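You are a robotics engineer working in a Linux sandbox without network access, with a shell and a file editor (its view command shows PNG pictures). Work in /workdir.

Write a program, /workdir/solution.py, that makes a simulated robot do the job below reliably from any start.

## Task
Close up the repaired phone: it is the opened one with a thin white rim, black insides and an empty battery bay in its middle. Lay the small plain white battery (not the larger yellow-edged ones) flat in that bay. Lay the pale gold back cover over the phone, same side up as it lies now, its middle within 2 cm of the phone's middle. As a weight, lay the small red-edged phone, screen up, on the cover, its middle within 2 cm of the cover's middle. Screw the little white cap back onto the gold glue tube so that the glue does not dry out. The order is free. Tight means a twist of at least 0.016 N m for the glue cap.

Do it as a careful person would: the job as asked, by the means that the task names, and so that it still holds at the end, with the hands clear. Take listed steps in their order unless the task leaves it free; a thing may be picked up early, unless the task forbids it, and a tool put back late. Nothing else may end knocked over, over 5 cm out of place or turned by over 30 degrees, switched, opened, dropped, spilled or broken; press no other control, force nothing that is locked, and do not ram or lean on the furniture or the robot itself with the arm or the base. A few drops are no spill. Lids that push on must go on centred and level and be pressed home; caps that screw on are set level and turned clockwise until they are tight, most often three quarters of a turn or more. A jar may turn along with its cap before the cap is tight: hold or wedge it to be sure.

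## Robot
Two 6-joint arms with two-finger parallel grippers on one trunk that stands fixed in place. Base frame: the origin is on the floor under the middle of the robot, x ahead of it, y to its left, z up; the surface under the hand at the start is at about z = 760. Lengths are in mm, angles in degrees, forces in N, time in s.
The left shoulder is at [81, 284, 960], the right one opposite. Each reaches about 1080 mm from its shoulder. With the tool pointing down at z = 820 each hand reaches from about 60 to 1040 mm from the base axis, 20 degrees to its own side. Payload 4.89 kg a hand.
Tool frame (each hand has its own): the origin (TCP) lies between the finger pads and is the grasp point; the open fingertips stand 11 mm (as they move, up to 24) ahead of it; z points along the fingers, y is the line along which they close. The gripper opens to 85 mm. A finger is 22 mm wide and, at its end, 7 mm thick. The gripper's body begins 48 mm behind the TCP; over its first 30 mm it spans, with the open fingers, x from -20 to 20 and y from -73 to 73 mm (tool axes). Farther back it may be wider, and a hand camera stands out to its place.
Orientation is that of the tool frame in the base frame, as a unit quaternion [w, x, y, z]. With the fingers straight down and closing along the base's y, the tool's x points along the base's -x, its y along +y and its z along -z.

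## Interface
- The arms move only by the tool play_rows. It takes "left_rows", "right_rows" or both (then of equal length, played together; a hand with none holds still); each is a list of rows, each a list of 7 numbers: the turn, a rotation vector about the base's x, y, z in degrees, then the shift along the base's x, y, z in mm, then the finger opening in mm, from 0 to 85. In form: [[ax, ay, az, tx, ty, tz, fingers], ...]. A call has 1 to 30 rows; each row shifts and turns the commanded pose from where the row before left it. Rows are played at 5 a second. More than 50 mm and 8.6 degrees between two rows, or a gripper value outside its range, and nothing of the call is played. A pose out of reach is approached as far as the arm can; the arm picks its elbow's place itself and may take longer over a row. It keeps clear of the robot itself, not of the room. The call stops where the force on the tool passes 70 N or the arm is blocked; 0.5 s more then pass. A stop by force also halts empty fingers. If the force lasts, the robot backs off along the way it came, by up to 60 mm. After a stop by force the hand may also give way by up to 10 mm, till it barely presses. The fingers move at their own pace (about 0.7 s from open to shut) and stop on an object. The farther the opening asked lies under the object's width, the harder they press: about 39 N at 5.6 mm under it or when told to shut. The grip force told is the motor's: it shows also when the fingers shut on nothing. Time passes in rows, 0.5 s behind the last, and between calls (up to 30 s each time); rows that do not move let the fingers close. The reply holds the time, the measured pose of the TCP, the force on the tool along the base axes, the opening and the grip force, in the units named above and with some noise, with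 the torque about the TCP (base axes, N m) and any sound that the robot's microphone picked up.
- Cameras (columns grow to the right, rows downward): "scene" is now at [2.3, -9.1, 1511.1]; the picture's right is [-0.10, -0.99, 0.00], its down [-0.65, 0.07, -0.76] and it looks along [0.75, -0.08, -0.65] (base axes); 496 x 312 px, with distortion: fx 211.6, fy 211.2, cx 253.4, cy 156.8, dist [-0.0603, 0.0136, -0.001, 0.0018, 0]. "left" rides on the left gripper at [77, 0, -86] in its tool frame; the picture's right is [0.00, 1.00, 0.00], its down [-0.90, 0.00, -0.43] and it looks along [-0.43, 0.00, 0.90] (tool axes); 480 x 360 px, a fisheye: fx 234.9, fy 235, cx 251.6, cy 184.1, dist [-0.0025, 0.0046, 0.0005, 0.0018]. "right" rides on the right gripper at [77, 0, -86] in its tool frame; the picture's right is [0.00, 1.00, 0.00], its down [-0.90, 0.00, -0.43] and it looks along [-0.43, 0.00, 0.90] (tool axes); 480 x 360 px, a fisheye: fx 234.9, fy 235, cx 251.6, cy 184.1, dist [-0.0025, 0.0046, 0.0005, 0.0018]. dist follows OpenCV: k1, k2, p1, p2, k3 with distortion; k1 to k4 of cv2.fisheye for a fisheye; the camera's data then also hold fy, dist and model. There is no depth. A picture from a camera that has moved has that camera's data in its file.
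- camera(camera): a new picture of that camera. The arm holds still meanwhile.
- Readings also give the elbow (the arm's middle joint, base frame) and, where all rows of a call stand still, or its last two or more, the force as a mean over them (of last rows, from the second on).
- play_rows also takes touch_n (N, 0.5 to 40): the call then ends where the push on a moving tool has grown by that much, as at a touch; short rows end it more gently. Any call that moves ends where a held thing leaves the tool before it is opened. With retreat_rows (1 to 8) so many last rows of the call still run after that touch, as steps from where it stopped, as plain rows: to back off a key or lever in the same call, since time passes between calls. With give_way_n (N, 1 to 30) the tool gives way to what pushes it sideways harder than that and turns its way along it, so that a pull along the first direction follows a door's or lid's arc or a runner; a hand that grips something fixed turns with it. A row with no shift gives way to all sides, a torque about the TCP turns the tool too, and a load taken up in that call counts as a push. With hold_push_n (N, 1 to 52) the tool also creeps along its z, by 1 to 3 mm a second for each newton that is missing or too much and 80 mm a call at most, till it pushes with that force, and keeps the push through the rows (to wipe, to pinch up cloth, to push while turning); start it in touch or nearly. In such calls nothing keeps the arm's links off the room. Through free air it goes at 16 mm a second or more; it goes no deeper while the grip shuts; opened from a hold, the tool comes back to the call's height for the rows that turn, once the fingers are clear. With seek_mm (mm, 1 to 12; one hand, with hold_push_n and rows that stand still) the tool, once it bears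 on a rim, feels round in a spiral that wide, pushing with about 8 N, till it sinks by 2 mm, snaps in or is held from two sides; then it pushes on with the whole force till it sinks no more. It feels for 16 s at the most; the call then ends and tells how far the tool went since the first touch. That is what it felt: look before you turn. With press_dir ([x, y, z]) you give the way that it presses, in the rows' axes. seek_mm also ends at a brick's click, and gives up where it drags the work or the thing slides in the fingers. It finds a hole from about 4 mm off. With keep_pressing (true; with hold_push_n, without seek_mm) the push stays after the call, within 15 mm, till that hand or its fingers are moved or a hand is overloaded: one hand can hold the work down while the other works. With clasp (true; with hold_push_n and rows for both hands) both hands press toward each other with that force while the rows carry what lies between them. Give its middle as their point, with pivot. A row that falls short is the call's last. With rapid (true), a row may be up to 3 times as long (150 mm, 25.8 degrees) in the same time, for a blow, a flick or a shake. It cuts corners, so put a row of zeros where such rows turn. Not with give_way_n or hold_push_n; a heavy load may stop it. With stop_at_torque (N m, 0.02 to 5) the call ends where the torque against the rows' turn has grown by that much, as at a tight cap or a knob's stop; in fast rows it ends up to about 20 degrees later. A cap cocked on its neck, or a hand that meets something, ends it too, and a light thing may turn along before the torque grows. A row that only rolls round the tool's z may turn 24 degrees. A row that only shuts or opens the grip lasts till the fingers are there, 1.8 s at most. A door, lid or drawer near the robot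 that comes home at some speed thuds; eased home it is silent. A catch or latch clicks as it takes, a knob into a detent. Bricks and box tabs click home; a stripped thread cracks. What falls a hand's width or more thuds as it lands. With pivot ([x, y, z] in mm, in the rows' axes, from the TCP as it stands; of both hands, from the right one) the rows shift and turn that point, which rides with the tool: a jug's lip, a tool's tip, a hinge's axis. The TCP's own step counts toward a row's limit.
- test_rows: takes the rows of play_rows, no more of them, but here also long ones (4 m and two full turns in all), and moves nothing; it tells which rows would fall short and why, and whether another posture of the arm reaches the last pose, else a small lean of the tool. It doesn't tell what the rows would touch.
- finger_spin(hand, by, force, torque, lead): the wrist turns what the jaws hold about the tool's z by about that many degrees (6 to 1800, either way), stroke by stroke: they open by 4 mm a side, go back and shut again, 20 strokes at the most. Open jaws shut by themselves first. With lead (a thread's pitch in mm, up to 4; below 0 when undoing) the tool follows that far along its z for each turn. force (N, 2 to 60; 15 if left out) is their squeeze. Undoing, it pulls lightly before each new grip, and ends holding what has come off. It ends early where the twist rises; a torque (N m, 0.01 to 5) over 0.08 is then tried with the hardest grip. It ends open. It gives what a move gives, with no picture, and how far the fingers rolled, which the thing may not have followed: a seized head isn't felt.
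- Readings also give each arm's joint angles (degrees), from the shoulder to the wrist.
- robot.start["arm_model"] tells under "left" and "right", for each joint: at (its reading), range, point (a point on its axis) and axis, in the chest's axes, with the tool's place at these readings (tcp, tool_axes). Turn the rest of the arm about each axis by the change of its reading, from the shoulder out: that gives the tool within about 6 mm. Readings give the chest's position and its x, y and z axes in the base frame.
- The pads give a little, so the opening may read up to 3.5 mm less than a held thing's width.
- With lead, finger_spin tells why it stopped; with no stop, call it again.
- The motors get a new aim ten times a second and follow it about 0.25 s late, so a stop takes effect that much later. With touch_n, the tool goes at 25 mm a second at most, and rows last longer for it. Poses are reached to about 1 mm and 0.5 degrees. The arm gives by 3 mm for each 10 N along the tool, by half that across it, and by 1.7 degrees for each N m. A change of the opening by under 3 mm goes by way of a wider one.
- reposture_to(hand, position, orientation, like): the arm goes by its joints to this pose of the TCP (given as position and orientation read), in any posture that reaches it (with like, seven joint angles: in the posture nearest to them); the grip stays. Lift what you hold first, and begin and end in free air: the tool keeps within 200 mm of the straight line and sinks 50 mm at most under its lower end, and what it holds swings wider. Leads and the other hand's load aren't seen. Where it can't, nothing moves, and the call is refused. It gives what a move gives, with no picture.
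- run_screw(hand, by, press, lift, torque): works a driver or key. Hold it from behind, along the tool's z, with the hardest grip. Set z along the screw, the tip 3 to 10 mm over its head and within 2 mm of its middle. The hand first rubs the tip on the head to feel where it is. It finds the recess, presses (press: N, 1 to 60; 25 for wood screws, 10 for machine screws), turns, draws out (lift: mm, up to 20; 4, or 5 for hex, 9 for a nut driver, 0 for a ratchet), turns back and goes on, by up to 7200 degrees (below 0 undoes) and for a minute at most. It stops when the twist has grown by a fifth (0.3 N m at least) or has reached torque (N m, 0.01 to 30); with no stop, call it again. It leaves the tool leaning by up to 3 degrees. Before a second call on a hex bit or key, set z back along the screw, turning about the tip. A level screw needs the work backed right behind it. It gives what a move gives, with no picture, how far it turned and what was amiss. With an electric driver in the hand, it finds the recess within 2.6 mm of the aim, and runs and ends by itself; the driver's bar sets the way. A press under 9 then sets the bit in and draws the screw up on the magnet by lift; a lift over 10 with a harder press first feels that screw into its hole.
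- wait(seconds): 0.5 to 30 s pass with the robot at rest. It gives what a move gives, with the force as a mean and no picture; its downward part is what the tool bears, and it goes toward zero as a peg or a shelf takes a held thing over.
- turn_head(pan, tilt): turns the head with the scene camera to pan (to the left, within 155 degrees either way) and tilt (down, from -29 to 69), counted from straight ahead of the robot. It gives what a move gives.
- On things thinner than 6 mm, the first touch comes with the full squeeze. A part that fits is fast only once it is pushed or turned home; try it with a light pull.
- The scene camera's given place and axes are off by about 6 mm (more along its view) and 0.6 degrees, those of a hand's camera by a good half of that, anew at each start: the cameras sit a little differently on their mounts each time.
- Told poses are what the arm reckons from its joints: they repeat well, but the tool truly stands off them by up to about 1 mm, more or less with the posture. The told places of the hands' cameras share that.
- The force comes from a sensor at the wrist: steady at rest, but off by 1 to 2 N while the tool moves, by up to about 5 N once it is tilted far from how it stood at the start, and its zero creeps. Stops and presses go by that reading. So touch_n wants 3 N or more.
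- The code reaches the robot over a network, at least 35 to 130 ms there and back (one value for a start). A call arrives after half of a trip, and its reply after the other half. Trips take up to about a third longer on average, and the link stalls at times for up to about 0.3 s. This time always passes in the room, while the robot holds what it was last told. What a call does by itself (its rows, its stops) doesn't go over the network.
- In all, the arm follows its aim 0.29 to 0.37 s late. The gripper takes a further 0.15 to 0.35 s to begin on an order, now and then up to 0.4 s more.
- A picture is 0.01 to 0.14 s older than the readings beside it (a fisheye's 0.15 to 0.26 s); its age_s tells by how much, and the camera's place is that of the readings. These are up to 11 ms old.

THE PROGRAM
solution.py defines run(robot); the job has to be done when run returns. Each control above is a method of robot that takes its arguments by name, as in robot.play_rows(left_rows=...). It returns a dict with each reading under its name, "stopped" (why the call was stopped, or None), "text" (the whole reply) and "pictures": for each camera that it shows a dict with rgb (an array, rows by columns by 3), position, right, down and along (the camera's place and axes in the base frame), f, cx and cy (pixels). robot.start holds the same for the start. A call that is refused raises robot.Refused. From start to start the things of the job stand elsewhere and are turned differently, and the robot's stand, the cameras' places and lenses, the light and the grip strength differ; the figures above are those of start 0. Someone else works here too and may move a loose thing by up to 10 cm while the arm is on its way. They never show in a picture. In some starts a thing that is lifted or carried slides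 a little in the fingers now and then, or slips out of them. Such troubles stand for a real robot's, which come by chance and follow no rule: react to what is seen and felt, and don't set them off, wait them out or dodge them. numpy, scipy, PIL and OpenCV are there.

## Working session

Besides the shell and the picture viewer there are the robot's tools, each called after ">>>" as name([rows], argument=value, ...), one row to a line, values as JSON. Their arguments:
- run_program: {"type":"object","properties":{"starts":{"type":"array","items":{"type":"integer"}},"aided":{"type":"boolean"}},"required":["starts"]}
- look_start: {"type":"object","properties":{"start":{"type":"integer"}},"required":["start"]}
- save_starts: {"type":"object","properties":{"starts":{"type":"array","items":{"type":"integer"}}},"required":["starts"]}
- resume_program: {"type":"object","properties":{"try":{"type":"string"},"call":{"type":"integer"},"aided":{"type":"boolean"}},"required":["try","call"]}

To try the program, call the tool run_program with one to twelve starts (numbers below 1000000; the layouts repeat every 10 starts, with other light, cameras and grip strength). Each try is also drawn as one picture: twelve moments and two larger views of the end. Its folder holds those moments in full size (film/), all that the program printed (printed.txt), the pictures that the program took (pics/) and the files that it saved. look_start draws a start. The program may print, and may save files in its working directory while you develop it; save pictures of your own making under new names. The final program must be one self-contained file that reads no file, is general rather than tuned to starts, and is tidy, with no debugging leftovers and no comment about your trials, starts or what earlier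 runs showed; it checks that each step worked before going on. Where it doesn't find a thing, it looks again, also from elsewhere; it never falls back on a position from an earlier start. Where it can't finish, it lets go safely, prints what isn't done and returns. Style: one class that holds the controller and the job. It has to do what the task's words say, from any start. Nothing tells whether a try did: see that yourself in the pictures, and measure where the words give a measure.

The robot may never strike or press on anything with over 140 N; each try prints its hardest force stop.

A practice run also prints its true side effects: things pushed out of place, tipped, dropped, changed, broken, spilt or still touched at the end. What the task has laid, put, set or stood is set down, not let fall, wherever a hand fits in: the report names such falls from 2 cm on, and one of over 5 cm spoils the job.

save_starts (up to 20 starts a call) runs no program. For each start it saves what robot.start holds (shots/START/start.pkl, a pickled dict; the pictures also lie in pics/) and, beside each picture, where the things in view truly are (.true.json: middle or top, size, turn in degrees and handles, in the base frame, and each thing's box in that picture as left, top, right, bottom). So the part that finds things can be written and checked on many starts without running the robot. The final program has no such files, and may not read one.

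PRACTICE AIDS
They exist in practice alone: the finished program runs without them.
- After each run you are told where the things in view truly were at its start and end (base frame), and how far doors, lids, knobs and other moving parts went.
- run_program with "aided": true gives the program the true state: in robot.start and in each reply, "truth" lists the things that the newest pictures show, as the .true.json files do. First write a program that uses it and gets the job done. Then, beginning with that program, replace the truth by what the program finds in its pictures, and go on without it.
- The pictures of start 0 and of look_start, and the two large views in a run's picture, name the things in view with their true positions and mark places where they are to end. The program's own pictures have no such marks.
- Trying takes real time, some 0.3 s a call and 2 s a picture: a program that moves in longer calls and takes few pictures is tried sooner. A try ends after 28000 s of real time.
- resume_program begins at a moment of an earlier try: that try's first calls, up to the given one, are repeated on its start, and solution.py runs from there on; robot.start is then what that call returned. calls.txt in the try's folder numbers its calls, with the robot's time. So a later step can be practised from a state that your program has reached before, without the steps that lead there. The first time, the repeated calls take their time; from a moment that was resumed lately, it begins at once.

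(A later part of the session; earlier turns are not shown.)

```bash
cd /workdir && ls -la . src dev runs && wc -l src/*.py
```

```text
.:
total 100
drwxr-xr-x  8 agent agent  4096 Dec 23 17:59 .
drwxr-xr-x 22 root  root   4096 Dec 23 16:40 ..
drwxr-xr-x  2 agent agent  4096 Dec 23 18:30 dev
drwxr-xr-x  2 agent agent  4096 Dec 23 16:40 pics
drwxr-xr-x 35 agent agent  4096 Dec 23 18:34 runs
drwxr-xr-x 22 agent agent  4096 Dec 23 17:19 shots
-rw-r--r--  1 agent agent 61135 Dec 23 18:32 solution.py
drwxr-xr-x  2 agent agent  4096 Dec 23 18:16 src
drwxr-xr-x  3 agent agent  4096 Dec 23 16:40 start0

dev:
total 12620
drwxr-xr-x 2 agent agent    4096 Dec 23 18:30 .
drwxr-xr-x 8 agent agent    4096 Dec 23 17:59 ..
-rw-r--r-- 1 agent agent    1954 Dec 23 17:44 base.py
-rwxr-xr-x 1 agent agent     268 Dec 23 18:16 build.sh
-rw-r--r-- 1 agent agent    3944 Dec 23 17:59 c004.pkl
-rw-r--r-- 1 agent agent    1973 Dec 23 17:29 cal.pkl
-rw-r--r-- 1 agent agent    4513 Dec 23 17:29 cal.py
-rw-r--r-- 1 agent agent    2066 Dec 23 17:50 col.py
-rw-r--r-- 1 agent agent    1664 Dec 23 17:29 geo.py
-rw-r--r-- 1 agent agent    2304 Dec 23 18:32 lg.py
-rw-r--r-- 1 agent agent 3539961 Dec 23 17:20 m_a.png
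-rw-r--r-- 1 agent agent 3646350 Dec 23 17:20 m_b.png
-rw-r--r-- 1 agent agent 3532592 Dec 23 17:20 m_c.png
-rw-r--r-- 1 agent agent     449 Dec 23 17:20 mont.py
-rw-r--r-- 1 agent agent    2018 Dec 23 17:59 off.py
-rw-r--r-- 1 agent agent     894 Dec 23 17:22 show.py
-rw-r--r-- 1 agent agent    1514 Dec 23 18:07 t1.py
-rw-r--r-- 1 agent agent     913 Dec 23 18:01 t2.py
-rw-r--r-- 1 agent agent     666 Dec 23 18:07 t3.py
-rw-r--r-- 1 agent agent    1207 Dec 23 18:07 t4.py
-rw-r--r-- 1 agent agent    1609 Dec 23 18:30 t5.py
-rw-r--r-- 1 agent agent    1044 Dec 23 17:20 tab.py
-rw-r--r-- 1 agent agent     232 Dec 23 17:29 truth.py
-rw-r--r-- 1 agent agent 1232728 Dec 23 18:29 v.png
-rw-r--r-- 1 agent agent  870590 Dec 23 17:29 v2.png
-rw-r--r-- 1 agent agent    2981 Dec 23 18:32 wrap.py

runs:
total 140
drwxr-xr-x 35 agent agent 4096 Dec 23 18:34 .
drwxr-xr-x  8 agent agent 4096 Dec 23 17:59 ..
drwxr-xr-x  3 agent agent 4096 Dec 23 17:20 002_start1
drwxr-xr-x  4 agent agent 4096 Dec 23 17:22 003_start0
drwxr-xr-x  4 agent agent 4096 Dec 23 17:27 004_start0
drwxr-xr-x  4 agent agent 4096 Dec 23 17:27 004_start1
drwxr-xr-x  4 agent agent 4096 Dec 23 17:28 004_start2
drwxr-xr-x  4 agent agent 4096 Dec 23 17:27 004_start3
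drwxr-xr-x  4 agent agent 4096 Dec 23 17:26 004_start4
drwxr-xr-x  4 agent agent 4096 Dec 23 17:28 004_start5
drwxr-xr-x  4 agent agent 4096 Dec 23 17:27 004_start6
drwxr-xr-x  4 agent agent 4096 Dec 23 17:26 004_start7
drwxr-xr-x  4 agent agent 4096 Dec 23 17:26 004_start8
drwxr-xr-x  4 agent agent 4096 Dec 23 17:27 004_start9
drwxr-xr-x  4 agent agent 4096 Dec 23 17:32 005_start0
drwxr-xr-x  4 agent agent 4096 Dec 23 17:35 006_start0
drwxr-xr-x  4 agent agent 4096 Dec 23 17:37 007_start0
drwxr-xr-x  4 agent agent 4096 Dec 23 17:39 008_start0
drwxr-xr-x  4 agent agent 4096 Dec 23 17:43 009_start0
drwxr-xr-x  4 agent agent 4096 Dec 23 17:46 010_start20
drwxr-xr-x  4 agent agent 4096 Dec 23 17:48 010_start21
drwxr-xr-x  4 agent agent 4096 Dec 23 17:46 010_start22
drwxr-xr-x  4 agent agent 4096 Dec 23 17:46 010_start23
drwxr-xr-x  4 agent agent 4096 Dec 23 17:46 010_start24
drwxr-xr-x  4 agent agent 4096 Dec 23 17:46 010_start25
drwxr-xr-x  4 agent agent 4096 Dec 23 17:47 010_start26
drwxr-xr-x  4 agent agent 4096 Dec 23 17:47 010_start27
drwxr-xr-x  4 agent agent 4096 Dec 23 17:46 010_start28
drwxr-xr-x  4 agent agent 4096 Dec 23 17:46 010_start29
drwxr-xr-x  4 agent agent 4096 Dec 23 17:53 011_start0
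drwxr-xr-x  4 agent agent 4096 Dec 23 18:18 012_start0
drwxr-xr-x  4 agent agent 4096 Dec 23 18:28 013_start0
drwxr-xr-x  4 agent agent 4096 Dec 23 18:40 014_start0
drwxr-xr-x  4 agent agent 4096 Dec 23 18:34 014_start2
drwxr-xr-x  4 agent agent 4096 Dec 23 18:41 014_start9

src:
total 68
drwxr-xr-x 2 agent agent  4096 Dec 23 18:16 .
drwxr-xr-x 8 agent agent  4096 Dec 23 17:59 ..
-rw-r--r-- 1 agent agent 25977 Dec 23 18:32 p1.py
-rw-r--r-- 1 agent agent 32177 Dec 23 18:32 p2.py
  552 src/p1.py
  649 src/p2.py
 1201 total
```

```bash
cd /workdir && cat src/p1.py
```

```text
"""Close up the repaired phone and screw the cap back onto the glue tube.

Lengths are in mm and angles in degrees. A pose is a 4 x 4 matrix in the base frame. A thing's own
frame has its origin under its middle, x along its length and z up as it normally lies.
"""
from collections import namedtuple

import cv2
import numpy as np
from scipy.optimize import least_squares
from scipy.spatial.transform import Rotation

AHEAD, UP = np.array([1.0, 0.0, 0.0]), np.array([0.0, 0.0, 1.0])
CAMERA_AT, CAMERA_ALONG = np.array([77.0, 0.0, -86.0]), np.array([-0.43, 0.0, 0.903])  # in the tool frame


# ---------------------------------------------------------------------------------------- poses

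def pose(at=(0, 0, 0), yaw=0.0, pitch=0.0, roll=0.0):
    out = np.eye(4)
    out[:3, :3] = Rotation.from_euler('ZYX', [yaw, pitch, roll], degrees=True).as_matrix()
    out[:3, 3] = at
    return out


def downward(at, yaw=0.0, pitch=0.0):
    """A tool pose with the fingers down. At yaw 0 the camera is on the robot's side."""
    return pose(at, yaw, 180.0 + pitch)


def shifted(frame, by):
    return pose(by) @ frame


def apply(frame, points):
    return np.asarray(points, float) @ frame[:3, :3].T + frame[:3, 3]


def relative(frame, other):
    return np.linalg.inv(frame) @ other


def heading(vector):
    return float(np.degrees(np.arctan2(vector[1], vector[0])))


def wrap(angle):
    return (angle + 180.0) % 360.0 - 180.0


def angle_between(a, b):
    return float(np.degrees(np.arccos(np.clip(np.dot(a, b), -1.0, 1.0))))


def tilt(frame):
    return angle_between(frame[:3, 2], UP)


def apart(a, b):
    """Level distance between the origins of two poses."""
    return float(np.linalg.norm(a[:2, 3] - b[:2, 3]))


def levelled(frame):
    return pose(frame[:3, 3], heading(frame[:3, 0]))


def unit(vectors):
    return vectors / (np.linalg.norm(vectors, axis=-1, keepdims=True) + 1e-9)


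def fingertip(opening):
    """How far the fingertips stand ahead of the TCP: they swing on links of 57 mm."""
    return np.sqrt(57.0 ** 2 - (opening / 2 - 6.0) ** 2) - 33.0


# --------------------------------------------------------------------- what the things look like

# Colour classes as ranges of lightness, red less green, and green less blue (see colour_map).
COLOURS = {
    'white': ((125, 999), (-8, 11), (-12, 6)),
    'beige': ((85, 999), (0, 22), (5, 25)),
    'pale': ((85, 999), (-4, 22), (-4, 25)),
    'dark': ((0, 100), (-12, 24), (-16, 20)),
    'grey': ((0, 999), (-10, 22), (-14, 18)),
    'gold': ((45, 999), (3, 70), (22, 115)),
    'blue': ((20, 150), (-14, 22), (-60, -7)),
    'reddish': ((20, 999), (24, 999), (-60, 110)),
}

# How red, green and blue change across an edge, outward. ANY stands for an unknown background.
ANY = (0.0, 0.0, 0.0)
LIGHTER, DARKER = (0.58, 0.58, 0.58), (-0.58, -0.58, -0.58)
YELLOWER, BLUER = (0.5, 0.3, -0.8), (-0.5, -0.3, 0.8)
REDDER, PALER = (0.82, -0.41, -0.41), (0.3, 0.5, 0.8)

# An edge point shows while the cosine between its `facing` and the way to the camera is in range.
ALWAYS, FACING, SQUARELY, GRAZING, AVERTED = (-2, 2), (0, 2), (0.45, 2), (-0.1, 0.1), (-2, 0)

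# lies: the ways in which it can rest, each as its pose on a surface and the colour zones on show.
Thing = namedtuple('Thing', 'name size lies edges')


def zone(colour, z, *boxes):
    """Sample points of one colour, in boxes (x0, x1, y0, y1) at height z."""
    def spread(low, high):
        return np.linspace(low, high, int(min(5, 1 + (high - low) // 3)))
    return colour, np.array([(x, y, z) for x0, x1, y0, y1 in boxes
                             for x in spread(x0, x1) for y in spread(y0, y1)], float)


def frame_boxes(x, y):
    return (-x, x, y, y), (-x, x, -y, -y), (x, x, -y, y), (-x, -x, -y, y)


def edge_rows(points, tangent, outward, facing, shown, change):
    """Edge points, one row each: place, tangent, outward, facing, range shown, colour change, reach."""
    parts = (points, tangent, outward, facing, shown, change, [np.inf])
    return np.hstack([np.broadcast_to(p, (len(points), np.shape(p)[-1])) for p in parts])


def faint(edges):
    """Edges beside a stronger one: they are sought only once the pose is nearly known."""
    return np.column_stack([edges[:, :-1], np.full(len(edges), 1.5)])


def line(a, b, change, shown=ALWAYS, facing=None):
    """An edge from a to b; outward is to the right of that way."""
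    a, b = np.array(a, float), np.array(b, float)
    count = max(3, int(np.linalg.norm(b - a) / 2.5))
    along = unit(b - a)
    outward = unit(np.cross(along, UP))
    points = a + np.outer((np.arange(count) + 0.5) / count, b - a)
    return edge_rows(points, along, outward, outward if facing is None else facing, shown, change)


def box(x0, x1, y0, y1, z, change, shown=ALWAYS, corner=1.0):
    c = corner
    return np.vstack([line((x0 + c, y0, z), (x1 - c, y0, z), change, shown),
                      line((x1, y0 + c, z), (x1, y1 - c, z), change, shown),
                      line((x1 - c, y1, z), (x0 + c, y1, z), change, shown),
                      line((x0, y1 - c, z), (x0, y0 + c, z), change, shown)])


def spokes(axis, count):
    first = unit(np.cross(axis, (0.0, 1.0, 0.0)))
    turn = np.arange(count)[:, None] * 2 * np.pi / count
    return np.cos(turn) * first + np.sin(turn) * np.cross(axis, first)


def ring(centre, radius, change, shown=ALWAYS, facing=None, count=24):
    """A level round edge; outward is away from its middle."""
    out = spokes(UP, count)
    return edge_rows(centre + radius * out, np.cross(UP, out), out, out if facing is None else facing,
                     shown, change)


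def band(centre, radius, change, axis):
    """The border of a band round a cylinder; outward is along the axis."""
    out = spokes(axis, 32)
    return edge_rows(centre + radius * out, np.cross(axis, out), axis, out, SQUARELY, change)


def flanks(a, b, radius_a, radius_b, change):
    """The outline of a cone between two points of its axis."""
    a, b = np.array(a, float), np.array(b, float)
    out = spokes(unit(b - a), 32)
    ends = a + radius_a * out, b + radius_b * out
    along = unit(ends[1] - ends[0])
    facing = unit(out - along * np.sum(out * along, axis=1, keepdims=True))
    shares = np.linspace(0, 1, max(3, int(np.linalg.norm(b - a) / 2)))
    return np.vstack([edge_rows(ends[0] + s * (ends[1] - ends[0]), along, out, facing, GRAZING, change)
                      for s in shares])


BATTERY = Thing('battery', (64, 58, 4), [(pose(), [
    zone('white', 4, (-27, 22, -24, 24)),
    zone('gold', 4, (29.5, 29.5, -14, 25)),
    zone('white', 4, (-28, -28, -25, 25), (-28, 22, -25, -25), (-28, 22, 25, 25)),
    zone('edge', 4, *frame_boxes(32, 29)),
])], np.vstack([
    box(-32, 31.6, -28.8, 28.8, 4, ANY, AVERTED), box(-32, 31.4, -28.8, 28.8, 0, ANY, FACING),
    line((27.7, -26, 4), (27.7, 26, 4), YELLOWER),
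]))

COVER = Thing('back cover', (140, 73, 6), [(pose(), [
    zone('pale', 1, (-30, 16, -26, 26)),
    zone('dark', 1, (-55.5, -55.5, -16, 16)),
    zone('beige', 1, (24, 50, -27, 27), (-47, -39, -27, 27), (62, 62, -8, 27)),
    zone('edge', 6, *frame_boxes(70, 36.5)),
])], np.vstack([
    box(-70, 70, -36.5, 36.5, 3, ANY, FACING, 9), faint(box(-70, 70, -36.5, 36.5, 6, ANY, AVERTED, 9)),
    box(-67.7, 67.7, -34.2, 34.2, 2.5, DARKER, (-2, -0.14), 9), box(-59.4, -52, -21.4, 21.4, 1, LIGHTER),
]))

RED_PHONE = Thing('red phone', (114, 62, 10), [(pose(), [
    zone('grey', 10, (-48, 48, -23, 23)),
    zone('dark', 10, *frame_boxes(50, 24.5)),
    zone('reddish', 10, *frame_boxes(57, 31)),
    zone('edge', 10, *frame_boxes(55, 29)),
])], np.vstack([
    box(-55, 55, -29, 29, 10, REDDER), faint(box(-43.5, 47, -25.3, 25.3, 10, DARKER)),
    faint(line((49.6, -5, 10), (49.6, 5, 10), LIGHTER)), faint(line((51.8, -5, 10), (51.8, 5, 10), DARKER)),
]))

OPENED_PHONE = Thing('opened phone', (148, 75, 7), [(pose(), [
    zone('grey', 7, (-48, 12, 0, 18)),
    zone('dark', 7, (19, 31, -28, 28), (36, 56, -26, -13), (36, 48, 13, 28)),
    zone('beige', 7, (42, 48, -2, 4)),
    zone('dark', 7, (-68, -57, -25, 2)),
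    zone('edge', 7, *frame_boxes(72, 35.5)),
])], np.vstack([
    line((18, -35.3, 7), (64, -35.3, 7), LIGHTER), line((64, 35.3, 7), (18, 35.3, 7), LIGHTER),
    line((-66, -35.3, 7), (-54, -35.3, 7), LIGHTER), line((-54, 35.3, 7), (-66, 35.3, 7), LIGHTER),
    line((72, -27, 7), (72, 27, 7), LIGHTER), line((-52.5, -33, 7), (-52.5, 33, 7), LIGHTER),
    box(-68, -57, 7.5, 22.5, 7, DARKER), ring((45, 0.7, 7), 8, DARKER, count=12),
]))

TUBE = Thing('glue tube', (94, 24, 18), [(pose(), [
    zone('blue', 2.5, (-34.5, -34.5, -9, 9)),
    zone('white', 1.5, (-43, -43, -9, 9)),
    zone('gold', 5, (-27, -27, -9, 9)),
    zone('pale', 15, (-10, 14, -5.5, -5.5), (-10, 14, 5.5, 5.5)),
    zone('blue', 16.5, (23, 23, -5, 5)),
]), (pose((0, 0, 14), pitch=-8, roll=180), [
    zone('blue', 0, (-34.5, -34.5, -9, 9)),
    zone('white', 0, (-43, -43, -9, 9)),
    zone('gold', 0, (-26, 14, -6, 6)),
    zone('blue', 1, (23, 23, -5, 5)),
])], np.vstack([
    line((-46.7, 12, 1), (-46.7, -12, 1), ANY), line((-39.1, -11, 1), (-39.1, 11, 1), DARKER),
    line((-46, -13.4, 1), (-32, -13, 1), ANY), line((-32, 13, 1), (-46, 13.4, 1), ANY),
    line((-30.2, -9, 3.3), (-30.2, 9, 3.3), YELLOWER, SQUARELY, UP),
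    line((-30.2, -9, 0), (-30.2, 9, 0), YELLOWER, SQUARELY, -UP),
    line((-23.8, -6, 6.6), (-23.8, 6, 6.6), PALER, SQUARELY, UP),
    line((-5, 7.6, 12.8), (16, 7, 14.3), PALER, SQUARELY, (0, 0.5, 0.87)),
    line((16, -7, 14.3), (-5, -7.6, 12.8), PALER, SQUARELY, (0, -0.5, 0.87)),
    band((20.4, 0, 9), 8.8, BLUER, AHEAD), band((25.7, 0, 9), 8.8, YELLOWER, AHEAD),
    flanks((12, 0, 9), (25, 0, 9), 9.7, 9.1, ANY), flanks((31, 0, 9), (34, 0, 9), 3.1, 3.1, LIGHTER),
]))

# The tube's shoulder and neck as seen from its tip. The origin is where the cap's rim comes to rest.
NOZZLE = Thing('nozzle', (19, 19, 17), [], np.vstack([
    ring((0, 0, -3.7), 9.1, ANY, count=32),
    ring((0, 0, 0.5), 3.2, LIGHTER, FACING), ring((0, 0, 4), 3.2, LIGHTER, AVERTED),
]))

CAP = Thing('glue cap', (12, 12, 21), [(pose(), [
    zone('white', 21, (-1.5, 1.5, -1.5, 1.5)),
    zone('vivid', 21, *frame_boxes(21, 21)),
    zone('edge', 21, *frame_boxes(4.5, 4.5)),
]), (pose((-10, 0, 6), pitch=93.4), [
    ('white', np.array([(-4, y, z) for y in (-1.5, 1.5) for z in (3, 8, 13, 18)], float)),
    ('vivid', np.array([(0, y, z) for y in (-11, 11) for z in (0, 7, 14, 21)], float)),
    ('vivid', np.array([(0, y, z) for y in (-4, 0, 4) for z in (-7, 28)], float)),
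    ('edge', np.array([(0, y, z) for y in (-5.5, 5.5) for z in (3, 8, 13, 18)], float)),
])], np.vstack([
    ring((0, 0, 21), 4.7, DARKER, SQUARELY, UP), ring((0, 0, 21), 4.7, ANY, FACING),
    ring((0, 0, 0), 6, ANY, FACING), flanks((0, 0, 1), (0, 0, 19), 5.9, 4.8, ANY),
]))


# ------------------------------------------------------------------------------------- pictures

# rgb and colour: the picture; eye: the camera's true pose; lens: focal lengths, centre, distortion;
# tool: the pose of the hand that carries the camera.
View = namedtuple('View', 'rgb colour eye lens tool opening')


def colour_map(rgb):
    total = rgb.sum(axis=2) + 30.0
    return np.dstack([rgb.mean(axis=2), 300 * (rgb[..., 0] - rgb[..., 1]) / total,
                      300 * (rgb[..., 1] - rgb[..., 2]) / total])


def make_view(picture, tool, opening):
    eye = np.eye(4)
    axes = np.array([picture['right'], picture['down'], picture['along']], float).T
    eye[:3, :3] = Rotation.from_matrix(axes).as_matrix()
    eye[:3, 3] = picture['position']
    lens = (np.array([picture['f'], picture['fy']]), np.array([picture['cx'], picture['cy']]),
            np.r_[np.asarray(picture['dist'], float)[3::-1], 1.0])
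    rgb = cv2.GaussianBlur(np.asarray(picture['rgb'], np.float32), (0, 0), 0.6)
    return View(rgb, colour_map(rgb), eye, lens, tool, opening)


def nudge(six):
    """The pose for a shift and a rotation vector."""
    out = np.eye(4)
    out[:3, :3] = Rotation.from_rotvec(six[3:6], degrees=True).as_matrix()
    out[:3, 3] = six[:3]
    return out


def project(view, points):
    focal, centre, bend = view.lens
    q = (points - view.eye[:3, 3]) @ view.eye[:3, :3]
    off = np.hypot(q[..., 0], q[..., 1]) + 1e-9
    angle = np.arctan2(off, q[..., 2])
    return q[..., :2] * (angle * np.polyval(bend, angle ** 2) / off)[..., None] * focal + centre


def on_level(view, pixels, z):
    """Where the rays through these pixels meet the height z."""
    focal, centre, bend = view.lens
    flat = (pixels - centre) / focal
    angle = bent = np.linalg.norm(flat, axis=-1, keepdims=True)
    for _ in range(5):
        angle = bent / np.polyval(bend, angle ** 2)
    rays = np.concatenate([unit(flat) * np.sin(angle), np.cos(angle)], axis=-1) @ view.eye[:3, :3].T
    return view.eye[:3, 3] + rays * ((z - view.eye[2, 3]) / rays[..., 2:])


def sample(image, pixels):
    grid = np.asarray(pixels, np.float32)
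    grid = grid if grid.ndim == 3 else grid[None]
    out = cv2.remap(image, grid[..., 0], grid[..., 1], cv2.INTER_LINEAR, borderMode=cv2.BORDER_REPLICATE)
    return out if np.ndim(pixels) == 3 else out[0]


def in_sight(view, points, covers=()):
    """Which points are in the picture and hidden neither by the hand nor by (thing, pose) covers."""
    pixels = project(view, points)
    rows, columns = view.rgb.shape[:2]
    seen = ((pixels > 3) & (pixels < (columns - 4, rows - 4))).all(axis=-1)
    seen &= np.linalg.norm(pixels - view.lens[1], axis=-1) < 0.99 * view.lens[0][0]

    def crossings(frame, axis, value):
        back = np.linalg.inv(frame)
        eye, local = apply(back, view.eye[:3, 3]), apply(back, points)
        share = (value - eye[axis]) / (local[..., axis] - eye[axis] + 1e-9)
        return eye + share[..., None] * (local - eye), (share > 0) & (share < 1)

    for x in (11.0, -11.0):
        hit, before = crossings(view.tool, 0, x)
        finger = (hit[..., 2] < fingertip(view.opening) + 1) & (np.abs(hit[..., 1]) > view.opening / 2 + 0.5)
        seen &= ~(before & (finger | (hit[..., 2] < -48)))
    for thing, frame in covers:
        for z in (0.0, thing.size[2]):
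            hit, before = crossings(frame, 2, z)
            seen &= ~(before & (np.abs(hit[..., :2]) < np.array(thing.size[:2]) / 2 + 2).all(axis=-1))
    return seen


def plan_grid(centre, z, reach, step):
    """A square of points at height z; rows run along the base's x and columns along its y."""
    span = np.arange(-reach, reach + step / 2, step)
    x, y = np.meshgrid(centre[0] + span, centre[1] + span, indexing='ij')
    return np.dstack([x, y, np.full_like(x, z)])


def likeness(colour, name):
    """How well pixels of a colour map fit a colour class, from 0 to 1."""
    if name == 'vivid':
        return 1.0 - likeness(colour, 'grey')
    low, high = np.array(COLOURS[name], np.float32).T
    beyond = np.maximum(0, np.maximum(low - colour, colour - high)) / np.float32((25, 5, 4))
    return np.exp(-0.5 * np.sum(beyond ** 2, axis=-1))


def edge_map(rgb):
    """Edge strength from 0 to 1 in a plan of 2 mm to the pixel."""
    slope = np.hypot(cv2.Sobel(rgb, -1, 1, 0), cv2.Sobel(rgb, -1, 0, 1)).max(axis=2) / 8
    return np.clip(cv2.dilate(slope, np.ones((2, 2))) / (0.12 * (rgb.max(axis=2) + 40)), 0, 1)


def search(view, thing, level, centre, reach, count=4):
    """The poses, resting on `level`, at which the thing's colour zones fit best, with their scores."""
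    step, found = 2.0, []
    margin = int((np.hypot(*thing.size[:2]) / 2 + 25) / step)
    for rest, zones in thing.lies:
        zones, maps = [(name, apply(rest, points)) for name, points in zones], []
        for name, points in zones:
            grid = plan_grid(centre, level + points[:, 2].mean(), reach + margin * step, step)
            pixels = project(view, grid)
            fitness = (edge_map(sample(view.rgb, pixels)) if name == 'edge'
                       else likeness(sample(view.colour, pixels), name))
            maps.append(np.where(in_sight(view, grid), fitness, 0.3).astype(np.float32).ravel())
        seeds = np.zeros(grid.shape[:2], bool)
        stride = 1 if thing.size[1] < 30 else 2
        seeds[margin:-margin:stride, margin:-margin:stride] = True
        seeds, rows = np.flatnonzero(seeds & in_sight(view, grid)), []
        for yaw in range(0, 360, 6):
            places, score = seeds, np.ones(len(seeds))
            for (_, points), fitness in zip(zones, maps):
                cells = np.rint(apply(pose(yaw=yaw), points)[:, :2] / step).astype(int)
                share = fitness[places[:, None] + cells @ (len(grid), 1)].mean(axis=1)
                places, score = places[share > 0.15], (score * share)[share > 0.15]
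            rows.append(np.column_stack([score ** (1 / len(zones)), grid.reshape(-1, 3)[places, :2],
                                         np.full(len(score), yaw)]))
        rows = np.vstack(rows)
        for _ in range(count):
            if len(rows) and rows[:, 0].max() > 0.35:
                score, x, y, yaw = rows[rows[:, 0].argmax()]
                found.append((score, pose((x, y, level), yaw) @ rest))
                far = np.hypot(rows[:, 1] - x, rows[:, 2] - y) > max(15, thing.size[1] / 3)
                rows = rows[far | (np.abs(wrap(rows[:, 3] - yaw)) > 40) & (thing is not CAP)]
    return sorted(found, key=lambda item: -item[0])


def lie_of(thing, frame):
    """The way of resting that is nearest to a pose: its pose on a surface and its colour zones."""
    return max(thing.lies, key=lambda lie: lie[0][2, :3] @ frame[2, :3])


def zone_score(view, thing, frame, covers=()):
    """How well the colours at a pose are the thing's, from 0 to 1."""
    shares = []
    for name, points in lie_of(thing, frame)[1]:
        points = apply(frame, points)
        seen = in_sight(view, points, covers)
        if name != 'edge' and seen.any():
            shares.append(likeness(sample(view.colour, project(view, points[seen])), name).mean())
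    return float(np.prod(shares) ** (1 / len(shares))) if shares else 0.0


def find_edges(view, edges, frame, covers, reach):
    """Look across each visible model edge for the real one, up to `reach` mm away.

    Gives the model points, their normals and targets in the picture, and the edges' strengths.
    """
    points = apply(frame, edges[:, 0:3])
    tangent, outward, facing = (edges[:, i:i + 3] @ frame[:3, :3].T for i in (3, 6, 9))
    cosine = np.sum(unit(view.eye[:3, 3] - points) * facing, axis=1)
    keep = (cosine >= edges[:, 12]) & (cosine < edges[:, 13]) & (reach <= edges[:, 17])
    keep &= in_sight(view, points, covers)
    if not keep.any():
        return np.zeros((0, 3)), np.zeros((0, 2)), np.zeros((0, 2)), np.zeros(0)
    points, tangent, outward, change = points[keep], tangent[keep], outward[keep], edges[keep, 14:17]
    pixels = project(view, points)
    along = unit(project(view, points + 0.1 * tangent) - pixels)
    normal = along[:, ::-1] * (1, -1)
    normal *= np.sign(np.sum(normal * (project(view, points + 0.1 * outward) - pixels), axis=1))[:, None]
    width = max(1.5, reach * view.lens[0][0] / np.linalg.norm(points - view.eye[:3, 3], axis=1).mean())
    steps = np.arange(-np.ceil(2 * width) - 3, np.ceil(2 * width) + 4) / 2
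    across = pixels[:, None] + steps[None, :, None] * normal[:, None]
    profile = sum(sample(view.rgb, across + k * along[:, None]) for k in (-1, 0, 1)) / 3
    slope, steps = profile[:, 4:] - profile[:, :-4], steps[2:-2]
    slope /= profile.max(axis=(1, 2))[:, None, None] + 40
    response = np.where(change.any(axis=1)[:, None], np.einsum('nsc,nc->ns', slope, change),
                        np.linalg.norm(slope, axis=2))
    before, middle, after = response[:, :-2], response[:, 1:-1], response[:, 2:]
    peaks = np.where((middle >= before) & (middle > after), np.maximum(middle, 0), 0)
    i, k = np.arange(len(points)), (peaks * np.exp(-(steps[1:-1] / width) ** 2)).argmax(axis=1)
    bend = np.minimum(before[i, k] + after[i, k] - 2 * middle[i, k], -1e-6)
    offset = steps[1:-1][k] + np.clip(0.25 * (before[i, k] - after[i, k]) / bend, -0.25, 0.25)
    return edges[keep, 0:3], normal, pixels + offset[:, None] * normal, peaks[i, k]


def fit(views, thing, guess, slack, covers=(), reach=6.0):
    """Fit a thing's edges to pictures. Gives its pose and the share of its edges that were met.

    `slack` tells how far the guess may be off: three shifts and three turns, in the thing's axes.
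    """
    slack, six = np.asarray(slack, float), np.zeros(6)

    def misses(values):
        frame = guess @ nudge(values)
        return np.concatenate([np.sum((project(view, apply(frame, points)) - target) * normal, axis=1)
                               for view, (points, normal, target, _) in zip(views, matches)])

    for within in (reach, reach, 0.6 * reach, 0.4 * reach, 1.2, 1.0):
        matches = [find_edges(view, thing.edges, guess @ nudge(six), covers, within) for view in views]
        strength = np.concatenate([match[3] for match in matches])
        if len(strength) < 12:
            continue
        for _ in range(3):
            miss = misses(six)
            slopes = np.column_stack([(misses(six + 0.01 * axis) - miss) / 0.01 for axis in np.eye(6)])
            weight = np.clip(strength / 0.1, 0, 1) / (1 + (miss / (0.5 * within)) ** 2)
            normal_matrix = slopes.T @ (weight[:, None] * slopes) + np.diag(4 / slack ** 2)
            six = six - np.linalg.solve(normal_matrix, slopes.T @ (weight * miss) + 4 * six / slack ** 2)
    met = (np.abs(misses(six)) < 0.9) & (strength > 0.03)
    return guess @ nudge(six), met.sum() / max(len(met), 24)


FLAT = (8, 8, 0.5, 0.3, 0.3, 8)  # the slack for a thing that lies flat at a known height


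def recognise(views, thing, guess, levels, covers):
    """How well a thing fits close pictures, from 0 to 1, and its best pose there, near a guess.

    Where it fits about as well lying flat on the first of the levels, that is its pose.
    """
    def rated(frame, met):
        return met * np.mean([zone_score(view, thing, frame, covers) for view in views]), frame

    found = [item for level in levels for item in search(views[0], thing, level, guess[:3, 3], 110, 3)]
    starts = [guess] + [start for _, start in sorted(found, key=lambda item: -item[0])[:6]]
    slack = (8, 8, 8) + (1 if thing is CAP else 10,) * 3
    score, frame = max((rated(*fit(views, thing, fit(views[:1], thing, start, slack, covers)[0], slack, covers))
                        for start in starts), key=lambda result: result[0])
    rest = lie_of(thing, frame)[0]
    ground = frame @ np.linalg.inv(rest)
    ground = pose((*ground[:2, 3], levels[0]), heading(ground[:3, 0]))
    flat_score, flat = rated(*fit(views, thing, ground @ rest, FLAT, covers, 3.0))
    if flat_score > score - 0.08:
        return flat_score, levelled(flat @ np.linalg.inv(rest)) @ rest
    return score, frame


def cloth_matches(views, centre, level, within):
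    """Pixels that show the same spot of the patterned cloth: rows of view, view, pixel, pixel."""
    grid, half, rows = plan_grid(centre, level, 220, 1.0), 12, []
    plans = [np.ascontiguousarray(sample(view.colour, project(view, grid))[..., 1:]) for view in views]
    wide = half + within
    free = [cv2.erode(in_sight(view, grid).astype(np.uint8), np.ones((2 * wide + 5,) * 2), borderValue=0)
            for view in views]
    for i, plan in enumerate(plans[:-1]):
        vivid = cv2.blur(np.abs(plan).sum(axis=2), (2 * half + 1,) * 2) > 70
        corners = cv2.goodFeaturesToTrack(plan[..., 0].copy(), 150, 0.02, 12, mask=free[i] & vivid, blockSize=11)
        for c, r in [] if corners is None else corners[:, 0].astype(int):
            patch = plan[r - half:r + half + 1, c - half:c + half + 1]
            for j in (j for j in range(i + 1, len(views)) if free[j][r, c]):
                window = plans[j][r - wide:r + wide + 1, c - wide:c + wide + 1]
                score = cv2.matchTemplate(window, patch, cv2.TM_CCOEFF_NORMED)
                a, b = np.unravel_index(score.argmax(), score.shape)
                if score[a, b] < 0.93 or min(a, b) == 0 or max(a, b) == 2 * within:
                    continue
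                s = score[a - 1:a + 2, b - 1:b + 2].astype(float)
                mixed = (s[2, 2] + s[0, 0] - s[0, 2] - s[2, 0]) / 4
                bend = [[s[2, 1] + s[0, 1] - 2 * s[1, 1], mixed], [mixed, s[1, 2] + s[1, 0] - 2 * s[1, 1]]]
                fine = np.linalg.pinv(bend) @ [(s[2, 1] - s[0, 1]) / 2, (s[1, 2] - s[1, 0]) / 2]
                moved = grid[r, c] + (a - within - fine[0], b - within - fine[1], 0)
                rows.append((i, j, *project(views[i], grid[r, c]), *project(views[j], moved)))
    return np.array(rows).reshape(-1, 6)


def calibrate(views, centre, level, doubt):
    """How a hand camera truly sits on its mount, and the table's height, from views of the cloth.

    `doubt` tells how far the given height may be off. Gives the correction to the told camera
    pose, the height, and how many matches agree with them.
    """
    def corrected(values):
        return [view._replace(eye=view.eye @ nudge(values)) for view in views]

    def misses(values):
        spots = np.zeros((2, len(rows), 3))
        for i, view in enumerate(corrected(values)):
            for end in (0, 1):
                mine = rows[:, end] == i
                spots[end, mine] = on_level(view, rows[mine, 2 + 2 * end:4 + 2 * end], level + values[6])
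        return np.r_[(spots[0] - spots[1])[:, :2].ravel(), values / (20, 20, 20, 2, 2, 2, doubt)]

    seven = np.zeros(7)
    for within in (16, 4):
        rows = cloth_matches(corrected(seven), centre, level + seven[6], within)
        seven = least_squares(misses, seven, loss='soft_l1').x
        seven = least_squares(misses, seven, loss='cauchy', f_scale=0.4).x
    agreed = int(np.sum(np.abs(misses(seven)[:-7]).reshape(-1, 2).max(axis=1, initial=0) < 0.6))
    return nudge(seven), level + seven[6], agreed
```

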